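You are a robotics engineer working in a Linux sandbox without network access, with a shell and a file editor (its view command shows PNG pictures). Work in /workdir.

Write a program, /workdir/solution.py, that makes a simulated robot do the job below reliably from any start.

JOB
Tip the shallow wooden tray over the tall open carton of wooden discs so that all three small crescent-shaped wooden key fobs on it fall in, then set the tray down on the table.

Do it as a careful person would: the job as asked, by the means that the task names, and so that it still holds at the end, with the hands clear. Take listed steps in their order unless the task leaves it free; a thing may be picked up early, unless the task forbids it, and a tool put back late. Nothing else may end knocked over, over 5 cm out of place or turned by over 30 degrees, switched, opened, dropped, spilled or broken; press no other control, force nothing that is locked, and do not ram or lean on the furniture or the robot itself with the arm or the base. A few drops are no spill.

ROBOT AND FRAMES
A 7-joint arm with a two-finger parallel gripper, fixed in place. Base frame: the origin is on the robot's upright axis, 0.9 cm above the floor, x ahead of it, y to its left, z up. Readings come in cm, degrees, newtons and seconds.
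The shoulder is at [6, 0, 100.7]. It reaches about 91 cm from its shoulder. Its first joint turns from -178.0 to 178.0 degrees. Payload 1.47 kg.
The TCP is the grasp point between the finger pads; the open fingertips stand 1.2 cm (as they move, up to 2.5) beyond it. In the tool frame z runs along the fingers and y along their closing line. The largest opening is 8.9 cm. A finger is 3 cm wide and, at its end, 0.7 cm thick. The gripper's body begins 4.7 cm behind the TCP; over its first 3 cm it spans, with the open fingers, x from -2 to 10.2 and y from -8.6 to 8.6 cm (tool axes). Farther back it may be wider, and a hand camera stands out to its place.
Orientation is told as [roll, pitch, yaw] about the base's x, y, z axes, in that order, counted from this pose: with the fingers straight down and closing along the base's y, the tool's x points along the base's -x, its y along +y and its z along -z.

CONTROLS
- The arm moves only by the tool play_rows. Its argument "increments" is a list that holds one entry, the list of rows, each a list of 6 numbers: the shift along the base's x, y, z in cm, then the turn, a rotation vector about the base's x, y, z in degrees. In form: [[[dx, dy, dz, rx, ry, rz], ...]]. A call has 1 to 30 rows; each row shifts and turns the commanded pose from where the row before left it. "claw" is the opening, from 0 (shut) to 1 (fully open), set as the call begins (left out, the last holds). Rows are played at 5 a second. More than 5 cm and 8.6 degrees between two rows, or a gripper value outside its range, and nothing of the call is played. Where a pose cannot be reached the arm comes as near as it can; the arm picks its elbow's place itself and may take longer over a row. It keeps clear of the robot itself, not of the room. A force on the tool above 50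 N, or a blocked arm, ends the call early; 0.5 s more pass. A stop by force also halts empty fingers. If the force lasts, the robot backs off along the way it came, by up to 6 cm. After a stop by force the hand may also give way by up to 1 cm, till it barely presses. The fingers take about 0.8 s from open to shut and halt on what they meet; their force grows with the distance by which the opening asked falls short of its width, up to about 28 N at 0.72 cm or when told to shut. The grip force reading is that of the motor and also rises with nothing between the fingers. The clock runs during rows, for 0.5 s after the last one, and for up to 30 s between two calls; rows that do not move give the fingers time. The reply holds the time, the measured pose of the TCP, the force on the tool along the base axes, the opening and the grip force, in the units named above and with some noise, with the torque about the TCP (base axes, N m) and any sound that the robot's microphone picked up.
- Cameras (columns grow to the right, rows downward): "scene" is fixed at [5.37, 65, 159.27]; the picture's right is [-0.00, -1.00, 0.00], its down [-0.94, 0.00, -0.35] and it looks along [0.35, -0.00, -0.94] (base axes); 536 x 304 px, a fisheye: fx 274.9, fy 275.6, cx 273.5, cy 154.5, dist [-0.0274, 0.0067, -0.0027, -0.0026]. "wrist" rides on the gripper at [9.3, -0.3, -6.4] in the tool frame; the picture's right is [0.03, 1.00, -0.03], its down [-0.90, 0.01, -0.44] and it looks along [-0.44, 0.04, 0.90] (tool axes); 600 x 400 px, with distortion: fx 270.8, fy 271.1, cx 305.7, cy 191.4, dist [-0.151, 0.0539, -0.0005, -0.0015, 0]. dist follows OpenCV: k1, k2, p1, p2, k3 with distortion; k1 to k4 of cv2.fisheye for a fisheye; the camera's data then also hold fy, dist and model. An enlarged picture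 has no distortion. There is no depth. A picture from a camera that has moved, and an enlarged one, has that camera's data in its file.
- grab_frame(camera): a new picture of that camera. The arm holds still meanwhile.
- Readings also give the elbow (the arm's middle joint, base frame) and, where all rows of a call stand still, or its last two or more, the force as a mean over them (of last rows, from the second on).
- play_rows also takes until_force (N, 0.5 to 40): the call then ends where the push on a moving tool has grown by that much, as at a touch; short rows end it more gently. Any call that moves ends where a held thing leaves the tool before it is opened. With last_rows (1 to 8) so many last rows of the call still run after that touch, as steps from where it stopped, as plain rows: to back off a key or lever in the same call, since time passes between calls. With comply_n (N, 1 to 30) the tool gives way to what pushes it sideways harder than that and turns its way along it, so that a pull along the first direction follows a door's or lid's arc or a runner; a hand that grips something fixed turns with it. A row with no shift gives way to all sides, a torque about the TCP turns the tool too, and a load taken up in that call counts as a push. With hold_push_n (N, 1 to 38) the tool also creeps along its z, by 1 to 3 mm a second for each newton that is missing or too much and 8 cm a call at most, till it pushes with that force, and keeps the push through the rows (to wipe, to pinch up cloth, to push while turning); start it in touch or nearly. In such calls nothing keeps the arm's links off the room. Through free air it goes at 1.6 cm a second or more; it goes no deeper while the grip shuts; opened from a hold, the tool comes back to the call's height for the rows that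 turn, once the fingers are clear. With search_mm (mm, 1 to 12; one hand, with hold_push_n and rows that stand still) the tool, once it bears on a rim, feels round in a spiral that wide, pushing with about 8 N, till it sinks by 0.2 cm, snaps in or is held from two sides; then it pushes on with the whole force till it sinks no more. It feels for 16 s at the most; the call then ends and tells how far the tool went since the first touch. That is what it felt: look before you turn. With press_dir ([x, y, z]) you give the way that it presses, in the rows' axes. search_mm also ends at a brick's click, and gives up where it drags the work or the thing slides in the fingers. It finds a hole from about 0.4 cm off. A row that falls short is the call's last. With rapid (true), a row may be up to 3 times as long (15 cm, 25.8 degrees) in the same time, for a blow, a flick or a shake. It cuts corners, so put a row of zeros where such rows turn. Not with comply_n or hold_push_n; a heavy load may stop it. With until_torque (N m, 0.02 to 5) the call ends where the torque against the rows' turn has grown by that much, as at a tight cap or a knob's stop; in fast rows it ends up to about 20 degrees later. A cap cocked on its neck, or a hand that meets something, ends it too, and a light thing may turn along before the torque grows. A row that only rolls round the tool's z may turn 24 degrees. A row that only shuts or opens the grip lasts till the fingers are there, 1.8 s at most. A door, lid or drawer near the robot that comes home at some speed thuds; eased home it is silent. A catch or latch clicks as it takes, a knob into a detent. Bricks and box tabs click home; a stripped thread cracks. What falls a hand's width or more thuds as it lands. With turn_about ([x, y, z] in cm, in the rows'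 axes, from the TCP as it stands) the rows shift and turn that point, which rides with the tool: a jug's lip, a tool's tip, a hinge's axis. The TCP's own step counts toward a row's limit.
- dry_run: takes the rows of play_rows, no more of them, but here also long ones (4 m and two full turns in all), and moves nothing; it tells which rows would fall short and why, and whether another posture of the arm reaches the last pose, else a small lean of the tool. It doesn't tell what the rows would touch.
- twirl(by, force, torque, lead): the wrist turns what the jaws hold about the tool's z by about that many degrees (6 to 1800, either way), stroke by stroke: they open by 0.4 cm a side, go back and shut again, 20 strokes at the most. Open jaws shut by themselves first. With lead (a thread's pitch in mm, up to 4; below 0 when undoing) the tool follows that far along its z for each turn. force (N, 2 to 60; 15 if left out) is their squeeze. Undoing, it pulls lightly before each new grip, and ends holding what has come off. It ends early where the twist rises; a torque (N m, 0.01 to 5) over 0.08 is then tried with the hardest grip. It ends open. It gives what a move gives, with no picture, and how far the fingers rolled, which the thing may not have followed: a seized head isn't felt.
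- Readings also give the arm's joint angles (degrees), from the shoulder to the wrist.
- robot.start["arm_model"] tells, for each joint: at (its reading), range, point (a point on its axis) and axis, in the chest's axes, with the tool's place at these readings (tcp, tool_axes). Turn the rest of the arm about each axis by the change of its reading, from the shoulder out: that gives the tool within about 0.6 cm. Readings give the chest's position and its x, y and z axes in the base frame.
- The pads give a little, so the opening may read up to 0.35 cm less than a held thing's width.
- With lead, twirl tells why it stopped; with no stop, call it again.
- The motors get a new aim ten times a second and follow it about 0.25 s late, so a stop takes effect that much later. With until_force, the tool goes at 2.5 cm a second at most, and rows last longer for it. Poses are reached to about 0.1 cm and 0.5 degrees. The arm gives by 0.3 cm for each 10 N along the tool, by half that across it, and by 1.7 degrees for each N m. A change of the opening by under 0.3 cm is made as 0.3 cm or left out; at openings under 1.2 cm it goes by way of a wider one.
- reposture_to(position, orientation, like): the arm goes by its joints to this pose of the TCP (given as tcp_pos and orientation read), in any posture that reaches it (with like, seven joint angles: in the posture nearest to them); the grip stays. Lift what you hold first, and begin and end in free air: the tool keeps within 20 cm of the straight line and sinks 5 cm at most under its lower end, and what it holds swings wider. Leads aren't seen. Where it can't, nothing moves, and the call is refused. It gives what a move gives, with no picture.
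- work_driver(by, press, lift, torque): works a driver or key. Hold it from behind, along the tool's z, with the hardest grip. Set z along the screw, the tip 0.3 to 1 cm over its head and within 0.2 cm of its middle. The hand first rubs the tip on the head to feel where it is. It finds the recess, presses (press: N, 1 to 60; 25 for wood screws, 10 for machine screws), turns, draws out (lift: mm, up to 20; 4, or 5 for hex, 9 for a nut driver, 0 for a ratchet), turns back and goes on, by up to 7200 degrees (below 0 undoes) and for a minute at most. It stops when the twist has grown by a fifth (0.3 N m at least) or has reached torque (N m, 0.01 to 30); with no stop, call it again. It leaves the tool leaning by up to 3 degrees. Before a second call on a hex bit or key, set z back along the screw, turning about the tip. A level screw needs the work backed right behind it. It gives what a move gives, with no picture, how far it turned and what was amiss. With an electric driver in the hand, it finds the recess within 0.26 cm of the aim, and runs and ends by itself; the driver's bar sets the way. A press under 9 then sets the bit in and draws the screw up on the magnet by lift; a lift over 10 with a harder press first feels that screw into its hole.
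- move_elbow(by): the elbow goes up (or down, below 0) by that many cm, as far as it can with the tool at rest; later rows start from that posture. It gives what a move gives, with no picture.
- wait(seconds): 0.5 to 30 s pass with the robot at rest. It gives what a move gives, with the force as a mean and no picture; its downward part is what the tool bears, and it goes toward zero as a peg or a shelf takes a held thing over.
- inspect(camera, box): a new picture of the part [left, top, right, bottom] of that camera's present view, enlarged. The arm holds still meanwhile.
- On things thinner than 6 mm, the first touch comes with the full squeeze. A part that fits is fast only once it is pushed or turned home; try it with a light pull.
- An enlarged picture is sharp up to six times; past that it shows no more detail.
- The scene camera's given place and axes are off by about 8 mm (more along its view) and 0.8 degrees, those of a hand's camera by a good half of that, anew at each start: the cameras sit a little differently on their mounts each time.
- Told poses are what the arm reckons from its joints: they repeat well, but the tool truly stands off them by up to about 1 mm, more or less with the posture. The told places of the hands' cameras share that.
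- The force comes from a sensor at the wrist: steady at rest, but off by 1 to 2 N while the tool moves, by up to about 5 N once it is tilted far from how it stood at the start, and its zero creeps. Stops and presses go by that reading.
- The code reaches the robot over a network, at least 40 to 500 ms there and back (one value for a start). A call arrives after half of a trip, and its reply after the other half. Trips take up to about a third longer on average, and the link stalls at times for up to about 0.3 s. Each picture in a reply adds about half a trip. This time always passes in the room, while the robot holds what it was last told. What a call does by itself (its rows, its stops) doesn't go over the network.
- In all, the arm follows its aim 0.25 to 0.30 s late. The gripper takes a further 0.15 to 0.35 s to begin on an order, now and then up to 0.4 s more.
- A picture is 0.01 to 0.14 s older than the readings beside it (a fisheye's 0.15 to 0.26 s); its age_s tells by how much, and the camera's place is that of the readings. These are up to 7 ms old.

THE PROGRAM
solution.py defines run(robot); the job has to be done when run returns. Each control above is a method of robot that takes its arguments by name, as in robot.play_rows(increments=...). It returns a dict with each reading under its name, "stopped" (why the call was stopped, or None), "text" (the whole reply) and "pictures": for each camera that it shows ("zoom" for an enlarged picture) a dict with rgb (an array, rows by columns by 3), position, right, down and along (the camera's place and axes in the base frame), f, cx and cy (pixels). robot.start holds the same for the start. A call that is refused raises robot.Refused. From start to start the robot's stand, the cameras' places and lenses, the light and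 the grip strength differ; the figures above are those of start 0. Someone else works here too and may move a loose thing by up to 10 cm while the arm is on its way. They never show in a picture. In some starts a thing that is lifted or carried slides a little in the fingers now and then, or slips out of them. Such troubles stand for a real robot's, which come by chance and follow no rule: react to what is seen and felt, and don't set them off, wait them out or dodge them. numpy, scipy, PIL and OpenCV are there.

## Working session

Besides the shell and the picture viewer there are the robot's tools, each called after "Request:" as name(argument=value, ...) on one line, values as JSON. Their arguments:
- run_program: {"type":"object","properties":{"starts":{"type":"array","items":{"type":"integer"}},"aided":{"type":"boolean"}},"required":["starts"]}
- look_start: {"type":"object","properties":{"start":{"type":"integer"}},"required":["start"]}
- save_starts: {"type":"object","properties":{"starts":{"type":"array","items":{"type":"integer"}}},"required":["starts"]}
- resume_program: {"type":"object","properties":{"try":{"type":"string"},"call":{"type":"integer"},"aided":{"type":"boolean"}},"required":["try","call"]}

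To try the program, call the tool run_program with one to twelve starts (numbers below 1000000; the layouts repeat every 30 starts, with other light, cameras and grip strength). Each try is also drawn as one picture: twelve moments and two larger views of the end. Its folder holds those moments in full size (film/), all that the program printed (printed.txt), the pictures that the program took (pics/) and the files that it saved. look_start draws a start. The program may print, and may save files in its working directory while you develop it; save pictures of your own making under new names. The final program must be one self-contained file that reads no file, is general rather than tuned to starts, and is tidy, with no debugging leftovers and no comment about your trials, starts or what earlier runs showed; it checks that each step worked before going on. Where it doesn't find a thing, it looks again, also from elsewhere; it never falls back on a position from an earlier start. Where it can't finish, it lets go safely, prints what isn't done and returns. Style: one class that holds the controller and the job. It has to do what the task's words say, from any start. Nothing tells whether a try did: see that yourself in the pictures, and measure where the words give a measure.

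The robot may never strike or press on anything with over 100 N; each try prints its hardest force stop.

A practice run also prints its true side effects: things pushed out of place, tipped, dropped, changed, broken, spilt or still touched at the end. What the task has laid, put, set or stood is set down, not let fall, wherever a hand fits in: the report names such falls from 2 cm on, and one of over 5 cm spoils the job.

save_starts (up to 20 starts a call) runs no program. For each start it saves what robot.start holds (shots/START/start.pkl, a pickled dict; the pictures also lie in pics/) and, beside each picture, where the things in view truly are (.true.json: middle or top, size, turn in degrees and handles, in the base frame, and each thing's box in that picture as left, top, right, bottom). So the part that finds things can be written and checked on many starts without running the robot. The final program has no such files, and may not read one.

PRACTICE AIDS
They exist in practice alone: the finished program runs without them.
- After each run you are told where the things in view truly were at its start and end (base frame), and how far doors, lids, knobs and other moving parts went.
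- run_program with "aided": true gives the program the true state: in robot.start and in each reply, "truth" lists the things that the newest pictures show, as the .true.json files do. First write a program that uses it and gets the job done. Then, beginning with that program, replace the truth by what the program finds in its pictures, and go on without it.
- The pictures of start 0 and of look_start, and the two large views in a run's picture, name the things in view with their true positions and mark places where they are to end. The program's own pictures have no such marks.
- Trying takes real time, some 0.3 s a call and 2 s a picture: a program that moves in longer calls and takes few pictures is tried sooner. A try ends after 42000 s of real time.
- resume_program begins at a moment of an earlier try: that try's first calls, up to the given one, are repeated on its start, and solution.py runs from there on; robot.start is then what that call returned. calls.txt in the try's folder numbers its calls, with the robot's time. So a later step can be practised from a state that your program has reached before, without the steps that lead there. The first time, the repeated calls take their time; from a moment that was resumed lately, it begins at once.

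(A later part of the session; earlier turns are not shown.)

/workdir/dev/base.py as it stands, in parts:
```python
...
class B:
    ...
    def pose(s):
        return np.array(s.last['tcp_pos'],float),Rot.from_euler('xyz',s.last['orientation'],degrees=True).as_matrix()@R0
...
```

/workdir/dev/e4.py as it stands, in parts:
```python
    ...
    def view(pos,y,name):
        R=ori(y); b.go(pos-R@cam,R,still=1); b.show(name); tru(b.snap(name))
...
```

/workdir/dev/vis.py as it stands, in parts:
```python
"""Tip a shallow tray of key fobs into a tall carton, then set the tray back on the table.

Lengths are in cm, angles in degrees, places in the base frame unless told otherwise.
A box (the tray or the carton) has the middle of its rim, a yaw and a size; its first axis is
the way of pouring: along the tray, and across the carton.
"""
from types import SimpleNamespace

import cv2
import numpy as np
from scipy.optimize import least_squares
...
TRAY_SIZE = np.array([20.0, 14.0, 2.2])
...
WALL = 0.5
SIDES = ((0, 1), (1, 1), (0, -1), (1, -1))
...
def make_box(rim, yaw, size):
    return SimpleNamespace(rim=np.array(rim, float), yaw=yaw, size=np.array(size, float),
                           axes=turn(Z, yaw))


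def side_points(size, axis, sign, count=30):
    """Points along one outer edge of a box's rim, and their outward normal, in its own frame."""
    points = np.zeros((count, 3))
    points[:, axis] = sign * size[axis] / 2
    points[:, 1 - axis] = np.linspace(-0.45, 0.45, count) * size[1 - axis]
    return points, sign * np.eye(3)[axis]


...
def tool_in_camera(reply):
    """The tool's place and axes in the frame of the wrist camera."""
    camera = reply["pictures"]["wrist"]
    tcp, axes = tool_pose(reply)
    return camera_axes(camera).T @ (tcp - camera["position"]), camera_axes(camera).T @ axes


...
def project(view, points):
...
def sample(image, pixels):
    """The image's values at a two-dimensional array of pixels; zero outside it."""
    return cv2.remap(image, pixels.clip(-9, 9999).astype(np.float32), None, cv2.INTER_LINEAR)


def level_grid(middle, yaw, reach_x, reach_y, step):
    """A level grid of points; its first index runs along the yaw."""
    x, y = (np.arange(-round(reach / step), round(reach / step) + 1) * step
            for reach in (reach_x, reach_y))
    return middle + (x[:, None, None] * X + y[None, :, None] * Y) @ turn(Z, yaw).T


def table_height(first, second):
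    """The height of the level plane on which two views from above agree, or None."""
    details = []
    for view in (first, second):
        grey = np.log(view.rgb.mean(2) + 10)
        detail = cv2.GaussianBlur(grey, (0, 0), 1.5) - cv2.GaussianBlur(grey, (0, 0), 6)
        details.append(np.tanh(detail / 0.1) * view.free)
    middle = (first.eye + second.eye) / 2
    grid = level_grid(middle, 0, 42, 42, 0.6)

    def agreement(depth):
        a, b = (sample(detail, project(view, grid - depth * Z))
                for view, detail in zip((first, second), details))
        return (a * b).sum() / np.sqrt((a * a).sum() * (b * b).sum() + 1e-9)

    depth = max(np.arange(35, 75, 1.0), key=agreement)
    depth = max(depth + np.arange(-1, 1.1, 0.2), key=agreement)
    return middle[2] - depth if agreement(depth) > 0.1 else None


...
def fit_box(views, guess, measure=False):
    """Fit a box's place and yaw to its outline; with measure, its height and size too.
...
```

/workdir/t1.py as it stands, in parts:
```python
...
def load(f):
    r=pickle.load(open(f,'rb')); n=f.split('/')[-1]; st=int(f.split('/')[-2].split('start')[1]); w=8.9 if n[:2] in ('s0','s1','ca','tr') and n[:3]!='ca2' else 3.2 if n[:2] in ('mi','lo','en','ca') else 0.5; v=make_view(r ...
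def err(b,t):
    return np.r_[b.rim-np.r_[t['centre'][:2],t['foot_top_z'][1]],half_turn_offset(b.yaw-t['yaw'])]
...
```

```bash
cd /workdir; cat > dev/vis2.py <<'E'
from vis import *

def edge_strength(view, direction):
    """How sharply the colour changes along a direction of the picture, from 0 to 1."""
    shade = np.log(view.rgb + 12)
    slope = sum(weight * cv2.Sobel(shade, cv2.CV_32F, *order, scale=1 / 8)
                for weight, order in zip(direction / np.linalg.norm(direction), ((1, 0), (0, 1))))
    strength = np.linalg.norm(slope, axis=2).astype(np.float32)
    return strength / (strength + K) * view.free
K=0.08; WI=0.6; PR=0.01
def track_tray(view, grip):
    """How the tray has slid since it was gripped: along it, up, twist and sag."""
    edges = []
    for axis, sign in ((0, 1), (1, 1), (1, -1)):
        outer, normal = side_points(grip.size, axis, sign, 24)
        if axis == 1:
            outer[:, 0] = outer[:, 0] * 0.6 + 0.2 * grip.size[0]
        ends = project(view, held_points(view, grip, np.zeros(4), outer[None,[0, -1]]))[0]
        along = ends[1] - ends[0]
        strength = edge_strength(view, np.array([along[1], -along[0]]))
        edges += [(outer, strength, 1.0), (outer - WALL * normal, strength, WI)]

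    def scores(slides):
        total = -PR * np.sum(((slides - grip.slide) / [1, 1, 7, 3]) ** 2, 1)
        for points, strength, weight in edges:
            pixels = project(view, held_points(view, grip, slides, points))
            total += weight * sample(strength, pixels).sum(1) / (sample(view.free, pixels).sum(1) + 3)
        return total

    random = np.random.default_rng(0)
    slides = np.vstack([grip.slide, random.uniform([-0.8, -1.6, -14, -4], [2, 0.5, 14, 2], (8000, 4))])
    for spread in (1, 0.6, 0.3, 0.15):
        leaders = slides[np.argsort(-scores(slides))[:40]]
        slides = np.vstack([leaders, np.repeat(leaders, 40, 0)
                            + random.normal(size=(1600, 4)) * [0.15, 0.15, 1.2, 0.6] * spread])
    final = scores(slides)
    return slides[final.argmax()], final.max()

def held_points(pose, grip, slide, points):
    """Where points of the tray's own frame are, with the tool at a pose and the tray slid."""
    zero = np.zeros_like(slide[..., 0])
    swing = Rotation.from_rotvec(np.stack([slide[..., 3], slide[..., 2], zero], -1), degrees=True)
    shift = np.stack([slide[..., 0], zero, slide[..., 1]], -1)
    moved = (points - grip.pinch) @ swing.inv().as_matrix() + shift[..., None, :]
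    return pose.tcp + (grip.offset + moved @ grip.axes.T) @ pose.axes.T
E
cat > t4.py <<'E'
from t1 import *
from vis2 import *
import vis2
ims=[]
for s in (2,4,5,7,12):
    d=f'runs/006_start{s}/'
    v=load(d+'shut.pkl'); t=v.T['wooden drying tray']
    b=fit_box([load(d+'mid0.pkl'),load(d+'lo0.pkl'),v],make_box(np.r_[t['centre'][:2],t['foot_top_z'][1]],t['yaw'],TRAY_SIZE),True)
    print(s,err(b,t),b.size,b.dbg)
    pinch=np.array([0,-b.size[1]/2+.25,-0.6])
    g=SimpleNamespace(size=b.size,pinch=pinch,axes=v.axes.T@b.axes,offset=v.axes.T@(b.rim+b.axes@pinch-v.tcp),slide=np.zeros(4))
    for n in ('shut','lift','high','pre','t45','t90','t125','post'):
        v=load(d+n+'.pkl'); t0=time.time(); g.slide,sc=track_tray(v,g); dt=time.time()-t0
        print('  ',n,np.round(g.slide,1),'%.1f'%sc,end='')
        if s in (7,12) and n in ('pre','t45','t90','post'):
            im=v.camera['rgb'][:,:,::-1].copy()
            for a,sg in SIDES:
                for p in project(v,held_points(v,g,g.slide,side_points(g.size,a,sg)[0])): cv2.circle(im,tuple(np.round(p).astype(int).clip(-99,999).tolist()),1,(0,0,255),-1)
            ims.append(cv2.resize(im[:330,:420],None,fx=.9,fy=.9,interpolation=cv2.INTER_AREA))
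    print()
print(dt)
cv2.imwrite('m.png',np.vstack([np.hstack(ims[:4]),np.hstack(ims[4:])]))
E
python3 t4.py | sed 's/  */ /g'
```

```text
2 [-0.07 -0.3 0.21 -0.26] [20.08 14.03 2.2 ] (array([90, 42, 0, 59]), array([90, 42, 0, 59]))
 shut [ 1.8 -2. 0.9 -0.9] 2.8 lift [ 1.7 -2.2 -0.2 -0.4] 2.9 high [ 1.7 -2.3 -1. -0.4] 2.8 pre [ 1.8 -2.3 0.1 -0.4] 2.8 t45 [ 1.8 -2.5 -0.2 -0.1] 2.7 t90 [ 1.5 -1.8 -1.1 -0.1] 2.3 t125 [ 1.3 -1.7 -0.4 -0.6] 2.5 post [ 1.8 -2.1 0.6 -1.4] 2.8
4 [-0.31 0.31 -0.36 -0.21] [20.05 14.03 2.2 ] (array([90, 47, 7, 66]), array([90, 47, 7, 66]))
 shut [-0.1 0.3 0. -1. ] 3.0 lift [-0.2 0.3 -0.1 -1.3] 3.0 high [-0.2 0.4 -0.3 -1.7] 2.9 pre [-0.1 0.2 -0.2 -1.3] 3.1 t45 [-0.1 0.1 0.1 -0.7] 2.9 t90 [-0.2 0.3 0.5 -1.4] 2.6 t125 [-0.1 0.2 0.1 -0.8] 3.0 post [ 0.3 0.1 -1. -0.9] 3.1
5 [-0.42 -0.76 0.57 0.62] [20.04 13.96 2.2 ] (array([90, 38, 8, 25]), array([90, 38, 8, 25]))
 shut [-0.1 0.2 0.2 -0.4] 3.2 lift [-0.1 0.2 -0.1 -0.6] 3.2 high [-0.1 -0.4 -0.8 -0.8] 3.1 pre [-0.1 -0.4 -0.7 -1.1] 3.1 t45 [-0. -0.5 -0.6 -0.7] 3.1 t90 [ 0.5 -0.5 -1. -0.5] 2.7 t125 [-0. -0.5 -0.5 -0.2] 2.8 post [-0. -0.4 -0.6 -1. ] 3.1
7 [-0.07 -0.21 -1.2 -0.04] [20.11 14.06 2.2 ] (array([90, 60, 4, 70]), array([90, 60, 4, 68]))
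 shut [ 0. 0. -0. -0.1] 3.2 lift [ 0. -0. 0.1 -0.1] 3.2 high [ 0.1 -0.5 -0.7 -0.5] 3.2 pre [ 0.3 -1.3 -1.1 -2.3] 3.0 t45 [ 0.8 -1.9 0.1 -0.9] 2.6 t90 [ 1.3 -1.7 -0.9 -0.4] 2.4 t125 [ 0.8 -1.6 -6.9 2.5] 2.4 post [ 0.9 -1.8 -6.4 -2.5] 2.6
12 [ 0.17 -0.27 -0.09 0.11] [20.14 14.04 2.2 ] (array([90, 41, 0, 65]), array([90, 41, 0, 65]))
 shut [ 0. 0. 0.3 -0.2] 3.1 lift [ 0.1 -0.1 0.2 -0.2] 3.0 high [ 0.1 -0.5 -0.3 -0.4] 3.0 pre [ 0.1 -0.6 -0.5 -0.2] 3.0 t45 [ 0.2 -0.6 -0.1 0. ] 2.8 t90 [ 0.7 -1. -2. 1. ] 2.4 t125 [ 1. -0.9 -5.4 1. ] 2.6 post [ 1. -0.7 -5.1 -0.3] 2.9
0.17241859436035156
```

View /workdir/m.png

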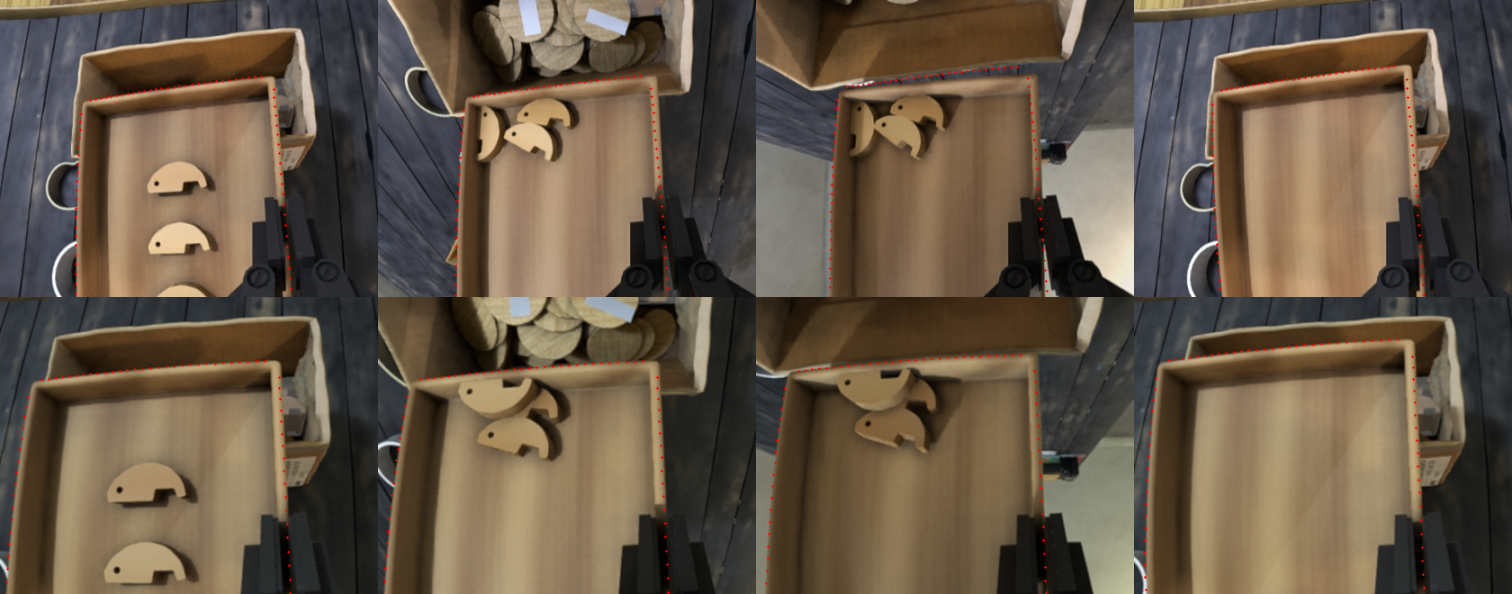

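```bash
cd /workdir; cat > t5.py <<'E'
from t1 import *
ims=[]
def marks(view,tray):
    step=0.1
    grid=level_grid(tray.rim-(tray.size[2]-WALL)*Z,tray.yaw,tray.size[0]/2-WALL-0.3,tray.size[1]/2-WALL-0.3,step)
    px=project(view,grid)
    rgb=sample(view.rgb,px); shade=np.log(rgb+12)
    e=0
    for ax in (0,1):
        g=np.gradient(shade,step,axis=ax); g=np.abs(g-np.median(g,axis=1-ax,keepdims=True)).clip(0,np.abs(g)); e=e+(g**2).mean(2)
    return rgb,np.sqrt(e)*(sample(view.free,px)>.99)
for s in (2,3,6,7,9,10,11,12):
    col=[]
    for n in ('tr','end'):
        v=load(f'runs/005_start{s}/{n}.pkl'); t=v.T['wooden drying tray']
        b=fit_box([v],make_box(np.r_[t['centre'][:2],t['foot_top_z'][1]],t['yaw'],TRAY_SIZE))
        rgb,e=marks(v,b)
        print(s,n,[round((e>k).sum()*.01,1) for k in (.25,.35,.5,.7)],end='  ')
        col+=[rgb[:,:,::-1],np.dstack([np.clip(e*255,0,255)]*3)]
    print(); ims.append(np.vstack(col))
cv2.imwrite('m.png',np.hstack(ims).astype(np.uint8))
E
python3 t5.py | sed 's/np.float64//g'
```

```text
2 tr [(26.7), (21.9), (18.4), (14.2)]  2 end [(1.9), (1.0), (0.6), (0.2)]  
3 tr [(28.4), (20.6), (15.7), (11.5)]  3 end [(14.3), (8.4), (4.1), (1.7)]  
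6 tr [(30.1), (21.8), (18.2), (15.0)]  6 end [(2.2), (1.0), (0.7), (0.4)]  
7 tr [(29.1), (22.6), (18.2), (14.1)]  7 end [(4.4), (2.0), (1.1), (0.5)]  
9 tr [(25.9), (20.0), (16.6), (12.8)]  9 end [(2.6), (0.8), (0.4), (0.1)]  
10 tr [(27.6), (20.8), (17.0), (13.2)]  10 end [(2.6), (1.2), (1.0), (0.6)]  
11 tr [(24.0), (20.0), (16.9), (12.6)]  11 end [(1.4), (0.4), (0.4), (0.2)]  
12 tr [(25.4), (19.8), (15.2), (11.0)]  12 end [(1.5), (0.9), (0.6), (0.2)]  
```

View /workdir/m.png

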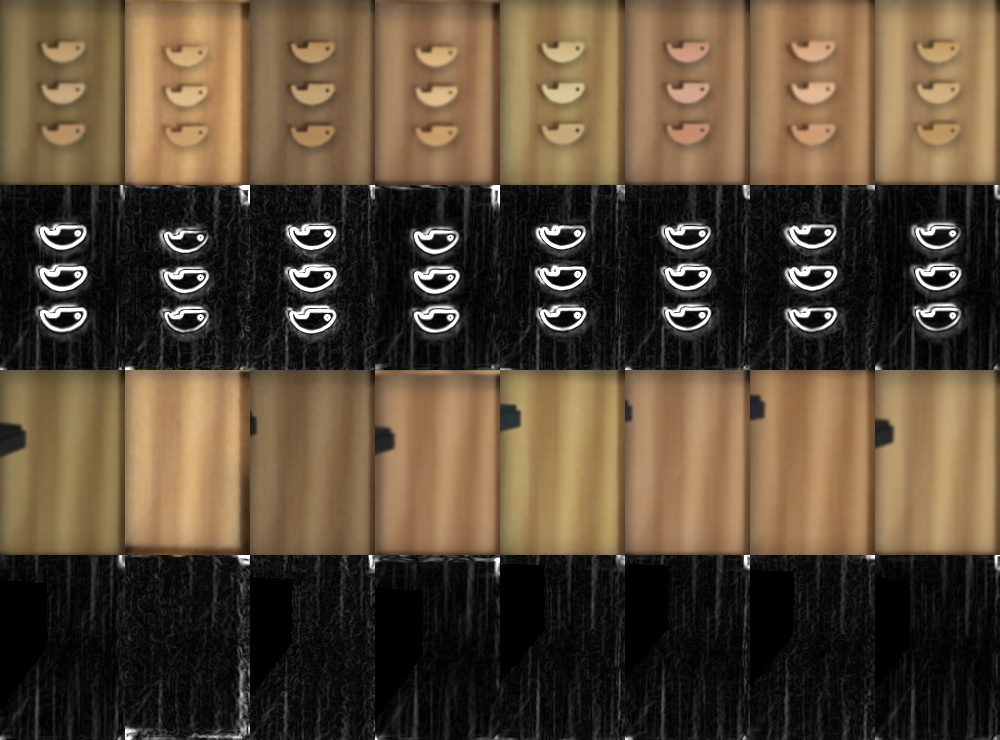

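```bash
cd /workdir; cat > dev/main.py <<'E'
"""Tip a shallow tray of key fobs into a tall carton, then set the tray back on the table.

The wrist camera finds both things. The fingers pinch a long wall of the tray, leaning back so
that the camera keeps the pouring lip in sight, and the tray is turned about that lip just above
the carton's opening.

Lengths are in cm, angles in degrees, places in the base frame unless told otherwise. A box (the
tray or the carton) is given by the middle of its rim, its yaw and its size; its first axis is
the way of pouring: along the tray, and across the carton.
"""
from types import SimpleNamespace

import cv2
import numpy as np
from scipy.optimize import least_squares
from scipy.spatial.transform import Rotation

X, Y, Z = np.eye(3)
FINGERS_DOWN = np.diag([-1.0, 1.0, -1.0])
SHOULDER = np.array([6.0, 0.0, 100.7])
FULL_OPENING = 8.9
FINGER_REACH = 2.47  # of nearly shut fingers, beyond the TCP
FINGER_WIDTH = 3.0

# Nominal sizes, by which the things are recognised; the actual ones are measured.
SIZES = {"tray": np.array([20.0, 14.0, 2.2]), "carton": np.array([10.2, 20.6, 13.4])}
WALL = 0.5  # thickness of the tray's walls and floor
FOB_COUNT = 3
SIDES = ((0, 1), (1, 1), (0, -1), (1, -1))  # a box's sides, as axis and sign

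PINCH_OPENING = 3.0
LIP_SETBACK = 1.8  # of the lip from the carton's middle, since the fobs leave it forwards
POUR_TILT = 122
MAX_ROUNDS = 10
MAX_REGRIPS = 3


# ---------------------------------------------------------------- geometry

def turn(axis, angle):
    return Rotation.from_rotvec(axis * angle, degrees=True).as_matrix()


def wrap(angle, period=360):
    return (angle + period / 2) % period - period / 2


def bearing(point):
    """The direction in which a point lies from the shoulder."""
    return np.degrees(np.arctan2(point[1] - SHOULDER[1], point[0] - SHOULDER[0]))


def make_pose(tcp, axes):
    return SimpleNamespace(tcp=np.array(tcp, float), axes=axes)


def shifted(pose, shift):
    return make_pose(pose.tcp + shift, pose.axes)


def tool_axes(roll, pitch, yaw):
    return Rotation.from_euler("xyz", [roll, pitch, yaw], degrees=True).as_matrix() @ FINGERS_DOWN


def row_between(start, end):
    spin = Rotation.from_matrix(end.axes @ start.axes.T).as_rotvec(degrees=True)
    return np.concatenate([end.tcp - start.tcp, spin])


def finger_corner(axes):
    """From the TCP to the lowest corner of fingers that lean with the camera uppermost."""
    return axes @ [-FINGER_WIDTH / 2, 0, FINGER_REACH]


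def make_box(rim, yaw, size):
    return SimpleNamespace(rim=np.array(rim, float), yaw=yaw, size=np.array(size, float),
                           axes=turn(Z, yaw))


def box_corners(size):
    """A box's corners in its own frame; the first four are those at the lip."""
    return np.array([(x, y, z) for x in (0.5, -0.5) for y in (0.5, -0.5) for z in (0, -1)]) * size


def side_points(size, axis, sign):
    """Points along one outer edge of a box's rim, and their outward normal, in its own frame."""
    points = np.zeros((30, 3))
    points[:, axis] = sign * size[axis] / 2
    points[:, 1 - axis] = np.linspace(-0.45, 0.45, len(points)) * size[1 - axis]
    return points, sign * np.eye(3)[axis]


def level_grid(middle, yaw, reach_x, reach_y, step):
    """A level grid of points; its first index runs along the yaw."""
    x, y = (np.arange(-round(reach / step), round(reach / step) + 1) * step
            for reach in (reach_x, reach_y))
    return middle + (x[:, None, None] * X + y[None, :, None] * Y) @ turn(Z, yaw).T


def make_grip(pose, tray):
    """How the tray sits in the hand.

    Its slide is what has changed since: the shifts along the tray and upwards, the twist
    between the pads, and the turn about the pinched wall.
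    """
    pinch = finger_corner(pose.axes) + Z
    return SimpleNamespace(size=tray.size, axes=pose.axes.T @ tray.axes, offset=pinch @ pose.axes,
                           pinch=(pose.tcp + pinch - tray.rim) @ tray.axes, slide=np.zeros(4))


def held_points(pose, grip, points, slide=None):
    """Where points of the held tray's own frame are, for one slide or for an array of them."""
    along, up, twist, sag = np.transpose(grip.slide if slide is None else slide)
    swing = Rotation.from_rotvec(np.stack([sag, twist, 0 * up], -1), degrees=True)
    shift = np.stack([along, 0 * up, up], -1)
    moved = (points - grip.pinch) @ swing.inv().as_matrix() + shift[..., None, :]
    return pose.tcp + (grip.offset + moved @ grip.axes.T) @ pose.axes.T


def holding_pose(grip, point, place, yaw, tilt):
    """The tool's pose that brings a point of the held tray to a place, at this yaw and tilt."""
    pose = make_pose(np.zeros(3), turn(Z, yaw) @ turn(Y, tilt - grip.slide[2]) @ grip.axes.T)
    return shifted(pose, place - held_points(pose, grip, point[None])[0])


# ---------------------------------------------------------------- pictures

def camera_axes(camera):
    return np.array([camera["right"], camera["down"], camera["along"]], float).T


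def correct_view(view, mount_error):
    """Set a view's true place and axes from the told ones and the camera's error on its mount."""
    told = camera_axes(view.camera)
    view.eye = view.camera["position"] + told @ mount_error[:3]
    view.sight = told @ turn(mount_error[3:], 1)


def make_view(camera, mount, mount_error, opening):
    """A wrist picture with the tool's pose, and the part of it that the fingers leave free."""
    rgb = cv2.GaussianBlur(np.asarray(camera["rgb"], np.float32), (0, 0), 1.0)
    told = camera_axes(camera)
    view = SimpleNamespace(camera=camera, rgb=rgb, warmth=rgb[..., 0] - 0.7 * rgb[..., 2],
                           free=np.ones(rgb.shape[:2], np.float32),
                           tcp=camera["position"] + told @ mount.tcp, axes=told @ mount.axes)
    correct_view(view, mount_error)
    tip = 1.7 if opening > 7 else 3.0
    for sign in (-1, 1):
        finger = [(x, sign * (opening / 2 + y), z) for x in (-2.0, 2.0)
                  for y, z in ((-0.6, tip), (1.6, tip), (-0.6, -4.5), (5.0, -4.5))]
        hide(view, view.tcp + np.array(finger) @ view.axes.T)
    return view


def project(view, points):
    camera = view.camera
    local = (points - view.eye) @ view.sight
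    depth = np.maximum(local[..., 2], 0.1)
    x, y = local[..., 0] / depth, local[..., 1] / depth
    k1, k2, p1, p2, k3 = camera["dist"]
    r2 = np.minimum(x * x + y * y, 3.5)
    gain = 1 + r2 * (k1 + r2 * (k2 + r2 * k3)) + 2 * (p1 * y.clip(-2, 2) + p2 * x.clip(-2, 2))
    return np.stack([camera["cx"] + camera["f"] * (x * gain + p2 * r2),
                     camera["cy"] + camera["fy"] * (y * gain + p1 * r2)], -1)


def hide(view, corners):
    """Mark a convex body, and so what lies behind it, as not to be looked at."""
    outline = cv2.convexHull(project(view, corners).clip(-4000, 4000).astype(np.int32))
    cv2.fillConvexPoly(view.free, outline, 0)


def sample(image, pixels):
    """The image's values at a two-dimensional array of pixels; zero outside it."""
    return cv2.remap(image, pixels.clip(-9, 9999).astype(np.float32), None, cv2.INTER_LINEAR)


def wood_map(view):
    """From 0 to 1, how clearly each pixel is warmer in colour than the dark table."""
    red, _, blue = view.rgb.transpose(2, 0, 1)
    tint = (red - blue) / (red + blue + 12)
    dark = red + blue < np.percentile(red + blue, 50)
    return np.clip((tint - np.median(tint[dark]) - 0.07) / 0.08, 0, 1)


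def table_height(first, second):
    """The height of the level plane on which two views from above agree, or None."""
    details = []
    for view in (first, second):
        grey = np.log(view.rgb.mean(2) + 10)
        detail = cv2.GaussianBlur(grey, (0, 0), 1.5) - cv2.GaussianBlur(grey, (0, 0), 6)
        details.append(np.tanh(detail / 0.1) * view.free)
    middle = (first.eye + second.eye) / 2
    grid = level_grid(middle, 0, 42, 42, 0.6)

    def agreement(depth):
        a, b = (sample(detail, project(view, grid - depth * Z))
                for view, detail in zip((first, second), details))
        return (a * b).sum() / np.sqrt((a * a).sum() * (b * b).sum() + 1e-9)

    depth = max(np.arange(35, 75, 1.0), key=agreement)
    depth = max(depth + np.arange(-1, 1.1, 0.2), key=agreement)
    return middle[2] - depth if agreement(depth) > 0.2 else None


def search_box(view, table_z, size):
    """The likeliest place of a wood-coloured box of this size on the table, or None."""
    step, reach = 0.5, min(62, round(1.2 * (view.eye[2] - table_z)))
    foot = np.array([view.eye[0], view.eye[1], table_z])
    places = level_grid(np.zeros(3), 0, reach, reach, step)
    wood = wood_map(view)
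    layers = np.dstack([sample(shown * view.free, project(view, foot + height * Z + places))
                        for height in (size[2], 0) for shown in (wood, 1 - wood)])
    count = len(layers)
    rows, columns = np.round(size[:2] * 0.8 / step).astype(int) | 1
    best_score, best = 0.45, None
    for yaw in range(-90, 90, 4):
        spin = cv2.getRotationMatrix2D((count // 2, count // 2), -yaw, 1)
        turned = cv2.warpAffine(layers, spin, (count, count))
        contrasts = []
        for axis, sign in SIDES:
            strips = cv2.blur(turned, (columns, 1) if axis == 0 else (1, rows))
            inside, outside = (np.roll(strips, -sign * round((size[axis] / 2 + gap) / step), axis)
                               for gap in (-0.9, 1.0))
            # Where a wall's outer face is in sight, the outline runs along its foot.
            face_seen = -sign * places[..., axis] > size[axis] / 2
            contrasts.append(np.where(face_seen, inside[..., 2] * outside[..., 3],
                                      inside[..., 0] * outside[..., 1]))
        filled = cv2.blur(turned[..., 0], (columns, rows))
        score = (0.7 * np.mean(contrasts, 0) + 0.3 * np.min(contrasts, 0)) * np.minimum(2 * filled, 1)
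        peak = np.unravel_index(score.argmax(), score.shape)
        if score[peak] > best_score:
            rim = foot + size[2] * Z + turn(Z, yaw) @ places[peak]
            rightwards = bearing(rim) - 90
            best_score = score[peak]
            best = make_box(rim, rightwards + wrap(yaw - rightwards, 180), size)
    return best


def trace_outline(view, box, span):
    """For each side, the rays to the sharpest fall from wood to table near the box's outline."""
    offsets = np.arange(-span - 0.2, span + 0.21, 0.05)
    sides = []
    for axis, sign in SIDES:
        points, normal = side_points(box.size, axis, sign)
        at_foot = (view.eye - box.rim) @ box.axes @ normal > box.size[axis] / 2
        comb = points[:, None] + offsets[:, None] * normal - at_foot * box.size[2] * Z
        comb = box.rim + comb @ box.axes.T
        pixels = project(view, comb)
        warmth = sample(view.warmth, pixels)
        fall = (warmth[:, :-8] - warmth[:, 8:]) / (np.abs(warmth).max(1, keepdims=True) + 10)
        seen = sample(view.free, pixels).min(1) > 0.99
        edges = comb[np.arange(len(comb)), fall.argmax(1) + 4][seen & (fall.max(1) > 0.2)]
        sides.append(SimpleNamespace(view=view, axis=axis, sign=sign, at_foot=at_foot,
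                                     rays=(edges - view.eye) @ view.sight, seen=seen.sum()))
    return sides


def outline_errors(side, box):
    eye, rays = side.view.eye, side.rays @ side.view.sight.T
    hits = eye + rays * (box.rim[2] - side.at_foot * box.size[2] - eye[2]) / rays[:, 2:]
    return side.sign * (hits - box.rim) @ box.axes[:, side.axis] - box.size[side.axis] / 2


def fit_box(view, guess):
    """The box fitted to its outline from a near guess; None unless the picture bears it out."""
    def changed(change):
        return make_box(guess.rim + change[:3], guess.yaw + change[3], guess.size)

    def errors(change, sides):
        box = changed(change)
        return np.concatenate([outline_errors(side, box) for side in sides] + [0.05 * change])

    change = np.zeros(4)
    for span in (1.6, 0.9, 0.6):
        sides = trace_outline(view, changed(change), span)
        change = least_squares(errors, change, args=(sides,), loss="cauchy", f_scale=span / 4).x
    box = changed(change)
    support = [np.sum(np.abs(outline_errors(side, box)) < 0.45) / side.seen
               for side in sides if side.seen >= 6]
    if len(support) < 3 or min(support) < 0.4 or np.mean(support) < 0.7 or abs(change[2]) > 6:
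        return None
    return box


def adjust_scene(things, table_z, mount_error, felt_table_z):
    """Fit the things' places and sizes, the table's height and the camera's error on its mount
    to all their views at once. Updates the things and gives the other two."""
    def boxes(values):
        return [make_box([x, y, values[6] + size[2]], yaw, size)
                for x, y, yaw, *size in values[7:].reshape(-1, 6)]

    def errors(values, outlines):
        parts = [values[:6] / 0.5]
        if felt_table_z is not None:
            parts.append(np.full(100, values[6] - felt_table_z))
        for (name, thing), box, sides in zip(things.items(), boxes(values), outlines):
            for view in thing.views:
                correct_view(view, values[:6])
            parts.append((box.size / SIZES[name] - 1) / 0.04)
            parts += [3 * outline_errors(side, box) for side in sides]
        return np.concatenate(parts)

    outlines = [[side for view, box in zip(thing.views, thing.fits)
                 for side in trace_outline(view, box, 0.6)] for thing in things.values()]
    values = np.concatenate([mount_error, [table_z]] + [
        [*thing.box.rim[:2], thing.box.yaw, *thing.box.size] for thing in things.values()])
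    values = least_squares(errors, values, args=(outlines,), loss="soft_l1", max_nfev=20).x
    for thing, box in zip(things.values(), boxes(values)):
        thing.box = box
    return values[6], values[:6]
E
python3 - <<'E'
s=open('/workdir/dev/main.py').read()
i=s.index('def adjust_scene')
s=s[:i]+'''def adjust_scene(boxes, outlines, table_z, mount_error, table_felt):
    """Fit the boxes, the table's height and the camera's error on its mount to all outlines."""
    views = {id(side.view): side.view for name in boxes for side in outlines[name]}

    def unpack(values):
        return {name: make_box([x, y, values[6] + size[2]], yaw, size)
                for name, (x, y, yaw, *size) in zip(boxes, values[7:].reshape(-1, 6))}

    def errors(values):
        for view in views.values():
            correct_view(view, values[:6])
        parts = [values[:6] / 0.5, [20 * table_felt * (values[6] - table_z)]]
        for name, box in unpack(values).items():
            parts.append((box.size / SIZES[name] - 1) / 0.04)
            parts += [3 * outline_errors(side, box) for side in outlines[name]]
        return np.concatenate(parts)

    values = np.concatenate([mount_error, [table_z]]
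                            + [[*box.rim[:2], box.yaw, *box.size] for box in boxes.values()])
    values = least_squares(errors, values, loss="soft_l1", ftol=1e-4, max_nfev=20).x
    return unpack(values), values[6], values[:6]


def fobs_on_tray(view, tray):
    """About how many fobs lie on the tray, and the points of its floor that they cover."""
    step = 0.1
    floor = level_grid((WALL - tray.size[2]) * Z, 0, *(tray.size[:2] / 2 - WALL - 0.8), step)
    pixels = project(view, tray.rim + floor @ tray.axes.T)
    shade = np.log(sample(view.rgb, pixels) + 12)
    energy = 0
    for axis in (0, 1):
        # The grain and the walls' shadows run straight across the floor; the fobs' edges don't.
        slope = np.gradient(shade, step, axis=axis)
        straight = np.median(slope, axis=1 - axis, keepdims=True)
        energy = energy + np.minimum(slope ** 2, (slope - straight) ** 2).mean(2)
    edges = ((energy > 0.4 ** 2) & (sample(view.free, pixels) > 0.99)).astype(np.uint8)
    covered = np.zeros_like(edges)
    count = 0
    for contour in cv2.findContours(edges, cv2.RETR_EXTERNAL, cv2.CHAIN_APPROX_SIMPLE)[0]:
        hull = cv2.convexHull(contour)
        area = cv2.contourArea(hull) * step ** 2
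        if area > 1.5 and min(cv2.minAreaRect(hull)[1]) * step > 0.8:
            cv2.fillConvexPoly(covered, hull, 1)
            count += max(1, round(area / 9.5))
    return count, tray.rim + floor[covered > 0] @ tray.axes.T


def edge_strength(view, direction):
    """From 0 to 1, how sharply hue and, less so, brightness change along a picture direction."""
    shade = np.log(view.rgb + 12)
    shade -= 0.7 * shade.mean(2, keepdims=True)
    across, down = direction / np.linalg.norm(direction) / 8
    slope = (cv2.Sobel(shade, cv2.CV_32F, 1, 0, scale=across)
             + cv2.Sobel(shade, cv2.CV_32F, 0, 1, scale=down))
    strength = np.linalg.norm(slope, axis=2)
    return strength / (strength + 0.06) * view.free


def track_tray(view, grip):
    """The held tray's slide that lays its rim best on the picture's edges."""
    edges = []
    for axis, sign in ((0, 1), (1, 1), (1, -1)):
        points, _ = side_points(grip.size, axis, sign)
        if axis == 1:
            points[:, 0] = 0.6 * points[:, 0] + 0.22 * grip.size[0]
        first, last = project(view, held_points(view, grip, points[[0, -1]]))
        edges.append((points, edge_strength(view, (last - first)[::-1] * [1, -1])))

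    def scores(slides):
        total = -0.03 * np.sum(((slides - grip.slide) / [1, 1, 7, 3]) ** 2, 1)
        for points, strength in edges:
            pixels = project(view, held_points(view, grip, points, slides))
            total += (sample(strength, pixels).sum(1) + 1) / (sample(view.free, pixels).sum(1) + 2)
        return total

    random = np.random.default_rng(0)
    slides = random.uniform([-0.8, -1.6, -14, -4], [2.0, 0.4, 14, 2], (8000, 4))
    slides[0] = grip.slide
    for spread in (1, 0.6, 0.3, 0.15):
        leaders = slides[np.argsort(-scores(slides))[:40]]
        scatter = random.normal(size=(1600, 4)) * [0.15, 0.15, 1.2, 0.6] * spread
        slides = np.vstack([leaders, np.repeat(leaders, 40, 0) + scatter])
    return slides[scores(slides).argmax()]


# ---------------------------------------------------------------- controller and job

class TrayTipper:
    """The controller and the job. A step that doesn't work out raises RuntimeError."""

    def __init__(self, robot):
        self.robot = robot
        self.reading = robot.start
        camera = robot.start["pictures"]["wrist"]
        self.mount = make_pose((self.pose.tcp - camera["position"]) @ camera_axes(camera),
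                               camera_axes(camera).T @ self.pose.axes)
        self.mount_error = np.zeros(6)
        self.table_z = None
        self.table_felt = False
        self.boxes = {}
        self.outlines = {}
        self.home = None  # where the tray was first taken from
        self.grip = None
        self.swing = 0  # of the way of pouring towards the robot, to save reach
        self.regrips = 0
        self.poured = False

    # ---- moving

    @property
    def pose(self):
        return make_pose(self.reading["tcp_pos"], tool_axes(*self.reading["orientation"]))

    def play(self, rows, **options):
        """Play rows, and give the reason if they were stopped."""
        for first in range(0, len(rows), 30):
            self.reading = self.robot.play_rows(
                increments=[np.array(rows[first:first + 30], float).tolist()], **options)
            if self.grip and self.reading["width"] < WALL / 3:
                self.boxes["tray"].rim[:2] = held_points(self.pose, self.grip, np.zeros((1, 3)))[0, :2]
                self.outlines["tray"] = []
                self.grip = None
                raise RuntimeError("the tray left the fingers")
            if self.reading["stopped"]:
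                return self.reading["stopped"]
        return None

    def rows_along(self, poses, step, spin):
        rows = []
        for start, end in zip([self.pose] + poses, poses):
            row = row_between(start, end)
            count = int(max(np.linalg.norm(row[:3]) / step, np.linalg.norm(row[3:]) / spin)) + 1
            rows += [row / count] * count
        return rows

    def follow(self, poses, step=4.5, spin=8.4, opening=None, exact=True):
        """Go through the poses, and check that the last one is reached."""
        options = {} if opening is None else {"claw": opening / FULL_OPENING}
        for _ in range(2):
            stopped = self.play(self.rows_along(poses, step, spin) + [np.zeros(6)], **options)
            miss = row_between(self.pose, poses[-1])
            if np.linalg.norm(miss[:3]) < 0.5 and np.linalg.norm(miss[3:]) < 2.5:
                return
            if stopped:
                break
            poses = poses[-1:]
        if exact:
            raise RuntimeError(stopped or "the arm fell short of a pose")

    def route(self, goals):
        """Poses through the goals that turn the hand the way round which its last joint allows."""
        poses, start, wrist = [], self.pose, self.reading["joint angles"][6]
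        for goal in goals:
            begin, end = (Rotation.from_matrix(pose.axes @ FINGERS_DOWN).as_euler("xyz", degrees=True)
                          for pose in (start, goal))
            wrist += wrap(bearing(goal.tcp) - bearing(start.tcp))
            final_wrist = wrap(bearing(goal.tcp) + 180 - end[2])
            change = end - begin
            change[2] = wrist - final_wrist + wrap(change[2] - wrist + final_wrist)
            for share in np.linspace(0, 1, int(abs(change[2]) / 45) + 2)[1:]:
                poses.append(make_pose(start.tcp + share * (goal.tcp - start.tcp),
                                       tool_axes(*(begin + share * change))))
            start, wrist = goal, final_wrist
        return poses

    def in_reach(self, poses):
        rows = [row_between(start, end).tolist() for start, end in zip([self.pose] + poses, poses)]
        return "fall short" not in self.robot.dry_run(increments=[rows])["text"]

    def set_fingers(self, opening):
        self.play([np.zeros(6)] * 3, claw=opening / FULL_OPENING)

    def touch_down(self, depth):
        """Sink gently until something bears the hand."""
        if not self.play([[0, 0, -0.25, 0, 0, 0]] * round(depth / 0.25), until_force=3):
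            raise RuntimeError("felt nothing under the hand")

    def rise_to(self, height, **options):
        if self.pose.tcp[2] < height - 0.5:
            self.follow([shifted(self.pose, (height - self.pose.tcp[2]) * Z)], **options)

    def rise_clear(self):
        """Take the empty hand straight up, above everything on the table."""
        if self.table_z is not None:
            self.rise_to(self.table_z + SIZES["carton"][2] + 6, exact=False)

    # ---- looking

    def look(self):
        camera = self.robot.grab_frame(camera="wrist")["pictures"]["wrist"]
        return make_view(camera, self.mount, self.mount_error, self.reading["width"])

    def look_from(self, eye, heading, slant=0):
        """Look down from a place, slanting outwards; from nearer by if it is out of reach."""
        self.rise_clear()
        squint = np.degrees(np.arccos(self.mount.axes[2, 2]))
        for nearer in (0, 4, 8, 12):
            axes = tool_axes(0, squint + slant + 1.5 * nearer, heading + 180)
            tcp = eye - nearer * turn(Z, heading) @ X + axes @ self.mount.axes.T @ self.mount.tcp
            poses = self.route([make_pose(tcp, axes)])
            if self.in_reach(poses):
                break
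        self.follow(poses, opening=FULL_OPENING, exact=False)
        return self.look()

    def find(self, name, view, guess=None):
        """Look for a thing in a view; if it is there, note its place and its outline."""
        known = self.boxes.get(name)
        guess = guess or search_box(view, self.table_z, known.size if known else SIZES[name])
        box = guess and fit_box(view, guess)
        if not box:
            return False
        unmoved = (known and np.linalg.norm((box.rim - known.rim)[:2]) < 2
                   and abs(wrap(box.yaw - known.yaw)) < 4)
        earlier = self.outlines[name][-28:] if unmoved else []
        self.boxes[name] = box
        self.outlines[name] = earlier + trace_outline(view, box, 0.6)
        return True

    def adjust(self):
        boxes = {name: box for name, box in self.boxes.items() if self.outlines[name]}
        boxes, self.table_z, self.mount_error = adjust_scene(
            boxes, self.outlines, self.table_z, self.mount_error, self.table_felt)
        self.boxes.update(boxes)

    def survey(self):
        """Look round from high up, ever farther to the sides, until both things are known."""
        ahead = bearing(self.pose.tcp)
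        headings = [ahead + swing for swing in (0, 25, -25, 50, -50, 75, -75, 100, -100)
                    if abs(ahead + swing) < 135]
        while len(self.boxes) < len(SIZES):
            if not headings:
                missing = " or the ".join(name for name in SIZES if name not in self.boxes)
                raise RuntimeError(f"found no trace of the {missing} on the table")
            for box in self.boxes.values():
                headings.sort(key=lambda heading: abs(heading - bearing(box.rim)))
            heading = headings.pop(0)
            views = [self.look_from(SHOULDER + turn(Z, heading) @ [52, side, 32], heading, 10)
                     for side in (-7, 7)]
            if not self.boxes and not self.table_felt:
                self.table_z = table_height(*views)
            if self.table_z is not None:
                for name in SIZES:
                    for view in views:
                        self.find(name, view)

    def look_over(self, name):
        """Find a thing from close above, searching again if it isn't there; gives the view."""
        for _ in range(4):
            self.survey()
            rim = self.boxes[name].rim
            view = self.look_from(rim + 29 * Z, bearing(rim))
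            if not self.find(name, view):
                del self.boxes[name]
            elif np.linalg.norm((self.boxes[name].rim - rim)[:2]) < 3.5:
                return view
        raise RuntimeError(f"got no clear view of the {name}")

    def look_at_load(self, over_carton=False):
        """See how the tray now sits in the fingers, and whether the carton is still under it."""
        view = self.look()
        self.grip.slide = track_tray(view, self.grip)
        if over_carton:
            hide(view, held_points(view, self.grip, box_corners(self.grip.size + [0.8, 0.8, 0])))
            sides = trace_outline(view, self.boxes["carton"], 0.8)
            if any(side.seen >= 8 and len(side.rays) < 0.3 * side.seen for side in sides):
                raise RuntimeError("the carton isn't where it was")

    # ---- planning

    def pour_pose(self, grip, tilt):
        """The tool's pose with the tray at this tilt and its lip just over the carton's opening."""
        carton = self.boxes["carton"]
        setback = LIP_SETBACK * np.interp(abs(self.swing), [10, 30], [1, 0.4])
        lip = carton.rim - carton.axes @ [setback, 0, 0]
        pose = holding_pose(grip, X * grip.size[0] / 2, lip, carton.yaw + self.swing, tilt)
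        lowest = held_points(pose, grip, box_corners(grip.size)[:4])[:, 2].min()
        clearance = np.interp(tilt, [0, 75], [3.5, 1.8])
        return shifted(pose, (carton.rim[2] + clearance - lowest) * Z)

    def pour_arc(self, grip, start, end):
        tilts = np.linspace(start, end, int(abs(end - start) / 16) + 2)[1:]
        return [self.pour_pose(grip, tilt) for tilt in tilts]

    def pinch_pose(self, lean, along):
        """The fingers astride the tray's right-hand wall, with their corner on its floor."""
        tray = self.boxes["tray"]
        axes = tool_axes(0, lean, tray.yaw + 180)
        corner = tray.rim + tray.axes @ [along, (WALL - tray.size[1]) / 2, WALL - tray.size[2]]
        return make_pose(corner - finger_corner(axes), axes)

    def free_spot(self, fob_points):
        """The place along the pinched wall, nearest its middle, where no fob is in the way."""
        tray = self.boxes["tray"]
        local = (fob_points - tray.rim) @ tray.axes
        near_wall = local[local[:, 1] < PINCH_OPENING / 2 + 1.2 - tray.size[1] / 2, 0]
        return min(np.arange(-5, 5.1, 0.5),
                   key=lambda along: np.sum(np.abs(near_wall - along) < 1) + abs(along))

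    def plan_pinch(self, fob_points):
        """Choose a pinch, and a way of pouring, with which the arm reaches all the way."""
        seen = self.boxes["tray"]
        for flip, lean in ((0, 45), (0, 37), (-180, 45), (-180, 37)):
            tray = self.boxes["tray"] = make_box(seen.rim, seen.yaw + flip, seen.size)
            if flip:
                self.outlines["tray"] = []
            along = self.free_spot(fob_points)
            pinch = self.pinch_pose(lean, along)
            above = shifted(pinch, 15 * Z)
            if not self.in_reach(self.route([above, shifted(pinch, -2 * Z)])):
                continue
            grip = make_grip(pinch, tray)
            for swing in (0, -8, -16, -24, -32):
                self.swing = swing
                poses = self.route([above, pinch, above, self.pour_pose(grip, 0)])
                if self.in_reach(poses + self.pour_arc(grip, 0, POUR_TILT + 13)):
                    return lean, along
        raise RuntimeError("the tray can't be tipped over the carton within the arm's reach")

    # ---- steps

    def pinch_tray(self, fob_points):
        lean, along = self.plan_pinch(fob_points)
        for height in (15, 4):
            self.follow(self.route([shifted(self.pinch_pose(lean, along), height * Z)]),
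                        opening=PINCH_OPENING)
            if not self.find("tray", self.look(), self.boxes["tray"]):
                raise RuntimeError("the tray isn't where it was")
            if not self.table_felt:
                self.adjust()
        pinch = self.pinch_pose(lean, along)
        self.follow([shifted(pinch, 2.8 * Z)])
        self.touch_down(4.5)
        if not -1.0 < self.pose.tcp[2] - pinch.tcp[2] < 1.2:
            raise RuntimeError("the fingers didn't come down on the tray's floor")
        floor_z = (self.pose.tcp + finger_corner(self.pose.axes))[2]
        self.play([[0, 0, 0.04, 0, 0, 0]])
        self.set_fingers(0)
        tray = None
        if 0.6 * WALL < self.reading["width"] < 1.6 * WALL:
            if not self.table_felt:
                self.table_z, self.table_felt = floor_z - WALL, True
                self.adjust()
            view = self.look()
            tray = fit_box(view, self.boxes["tray"], least_sides=2)
        if not tray:
            self.set_fingers(PINCH_OPENING)
            raise RuntimeError("the fingers didn't close on the tray's wall")
        self.home = self.home or tray
        self.grip = make_grip(view, tray)

    def check_hold(self, over_carton=False):
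        self.look_at_load(over_carton)
        _, up, twist, _ = self.grip.slide
        if (up < -0.4 or abs(twist) > 8) and self.regrips < MAX_REGRIPS:
            self.regrips += 1
            raise RuntimeError("the tray has slid in the fingers")

    def carry_to_carton(self):
        self.follow([shifted(self.pose, 4 * Z)], step=1.0)
        self.rise_to(self.pour_pose(self.grip, 0).tcp[2], step=2.5)
        self.check_hold()
        self.follow(self.route([self.pour_pose(self.grip, 0)]))
        self.check_hold(over_carton=True)

    def pour(self):
        """Let the fobs slide gently to the lip, tip them over it, and level the tray again."""
        self.follow(self.pour_arc(self.grip, 0, 70), spin=4.0)
        self.look_at_load(over_carton=True)
        self.poured = True
        self.follow(self.pour_arc(self.grip, 70, POUR_TILT), spin=4.5)
        self.look_at_load()

    def put_tray_down(self):
        """Level the tray, take it back to where it stood, and let go once the table bears it."""
        grip = self.grip
        forward, _, upward = (self.pose.axes @ grip.axes).T
        tilt = np.degrees(np.arctan2(-forward[2], upward[2])) + grip.slide[2]
        if tilt > 15:
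            self.follow(self.pour_arc(grip, tilt, 0))

        def at_home(height):
            rim = [*self.home.rim[:2], self.table_z + grip.size[2] + height]
            yaw = self.boxes["tray"].yaw
            return holding_pose(grip, np.zeros(3), rim, yaw + wrap(self.home.yaw - yaw, 180), 0)

        height = self.pose.tcp[2] - at_home(0).tcp[2]
        self.follow(self.route([at_home(height), at_home(4.5)]))
        self.look_at_load()
        self.follow([at_home(1.5)], step=1.5)
        self.touch_down(4)
        if self.pose.tcp[2] > at_home(1.2).tcp[2]:
            self.touch_down(3)
        self.grip = None
        self.boxes["tray"].rim[:2] = self.home.rim[:2]
        self.outlines["tray"] = []
        self.set_fingers(PINCH_OPENING)

    def do_round(self):
        """Look at how things stand; unless the job is done, tip the tray once. Tells if it is."""
        if self.grip:
            self.put_tray_down()
        if self.poured and not fobs_on_tray(self.look_over("tray"), self.boxes["tray"])[0]:
            return True
        self.look_over("carton")
        count, fob_points = fobs_on_tray(self.look_over("tray"), self.boxes["tray"])
        self.pinch_tray(fob_points)
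        self.carry_to_carton()
        self.pour()
        self.put_tray_down()
        return False

    def work(self):
        for _ in range(MAX_ROUNDS):
            try:
                if self.do_round():
                    print("Done: the fobs are tipped into the carton and the tray is on the table.")
                    return
            except (RuntimeError, self.robot.Refused) as trouble:
                print(f"Trying again: {trouble}.")


def run(robot):
    TrayTipper(robot).work()
'''
s=s.replace("def fit_box(view, guess):","def fit_box(view, guess, least_sides=3):").replace("if len(support) < 3 or min(support) < 0.4 or np.mean(support) < 0.7 or abs(change[2]) > 6:","if (len(support) < least_sides or min(support) < 0.4 or np.mean(support) < 0.7\n            or abs(change[2]) > 0.12 * (view.eye[2] - guess.rim[2])):")
open('/workdir/dev/main.py','w').write(s)
E
cat > dev/dbg.py <<'E'


# ======== development wrapper
import pickle as _pk, copy as _cp, traceback as _tb
np.set_printoptions(precision=2,suppress=True,linewidth=200)
_S=SimpleNamespace(log=None,job=None,n=0,T={},fobs=[])
def _p(*a):
    print('%5.1f'%_S.job.reading['clock'],*a,file=_S.log); _S.log.flush()
def _note(r):
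    fobs=[]
    for t in r.get('truth',[]):
        if t['name']=='wooden drying tray': _S.T['tray']=t
        if t['name']=='open carton': _S.T['carton']=t
        if t['name']=='wooden key fob': fobs.append(t['centre'])
    _S.fobs=fobs
def _err(name,b):
    t=_S.T.get(name)
    if b is None: return None
    if not t: return np.r_[b.rim,b.yaw]
    return np.r_[b.rim-np.r_[t['centre'][:2],t['foot_top_z'][1]],wrap(b.yaw-t['yaw'],180)]
def _wrap(name,after):
    holder=TrayTipper if hasattr(TrayTipper,name) else None
    f=getattr(holder,name) if holder else globals()[name]
    def g(*a,**k):
        try: r=f(*a,**k)
        except RuntimeError as e:
            if name=='do_round': _p('TROUBLE',e)
            raise
        after(r,*a,**k); return r
    if holder: setattr(holder,name,g)
    else: globals()[name]=g
class _R:
    def __init__(s,r): s.r=r; s.start=r.start; s.Refused=r.Refused; _note(r.start)
    def __getattr__(s,n):
        def g(**k):
            r=getattr(s.r,n)(**k); _note(r)
            if n=='play_rows': _p('  mv',len(k['increments'][0]),r['tcp_pos'],r['orientation'],r['width'],r['grasp_force'],'J',[round(j) for j in r['joint angles']],(r['stopped'] or '')[:70],[l for l in r['text'].split('\n') if 'sound' in l or 'short' in l or 'thud' in l] or '', _S.T.get('tray',{}).get('centre',''))
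            if n=='dry_run' and 'short' in r['text']: _p('dry',r['text'][:130])
            if n=='grab_frame': _S.n+=1; _S.truth=r.get('truth')
            return r
        return g
def _dump(tag,view,**k):
    j=_S.job
    _pk.dump(dict(camera=view.camera,mount=j.mount,me=j.mount_error,w=j.reading['width'],truth=_S.truth,boxes=j.boxes,table_z=j.table_z,**k),open(f'{_S.n:02d}_{tag}.pkl','wb'))
def _trk(r,view,grip):
    _dump('trk',view,grip=grip); t=_S.T.get('tray'); e=''
    if t:
        A=view.axes@grip.axes; c=np.array([[0,0,-1.1]])
        e=f"true shift {(t['centre']-held_points(view,grip,c,np.zeros(4))[0])@A} err {(held_points(view,grip,c,r)[0]-t['centre'])@A} tilt {t['tilt']}"
    _p('track',np.round(r,1),e)
_wrap('track_tray',_trk)
_wrap('look',lambda r,s:(_dump('v',r),setattr(_S,'view',r)))
_wrap('find',lambda r,s,name,*a:_p('find',_S.n,name,_err(name,s.boxes[name]) if r else 'NO'))
_wrap('adjust',lambda r,s:_p('adjust',s.mount_error,*[f'{n} {_err(n,b)} {b.size}' for n,b in s.boxes.items()]))
_wrap('table_height',lambda r,*a:_p('table',r))
_wrap('fobs_on_tray',lambda r,*a:_p('fobs',r[0],len(r[1])))
_wrap('plan_pinch',lambda r,s,*a:_p('plan',r,s.swing))
_wrap('look_at_load',lambda r,s,over_carton=False:over_carton and _p('cartonchk',[(int(x.seen),len(x.rays),round(float(np.median(outline_errors(x,s.boxes['carton']))),1) if len(x.rays) else 0) for x in trace_outline(_S.view,s.boxes['carton'],0.8)]))
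_wrap('pour',lambda r,s:_S.T and _p('poured',*[np.round((np.array(f)-s.boxes['carton'].rim)@s.boxes['carton'].axes,1) for f in _S.fobs]))
_wrap('do_round',lambda r,s:None)
def run(robot):
    _S.log=open('log.txt','w'); _S.job=TrayTipper(_R(robot))
    try: _S.job.work()
    except Exception: _p(_tb.format_exc()); raise
E
cat dev/main.py dev/dbg.py > solution.py; python3 -c "import solution"
```

```text
(no output)
```

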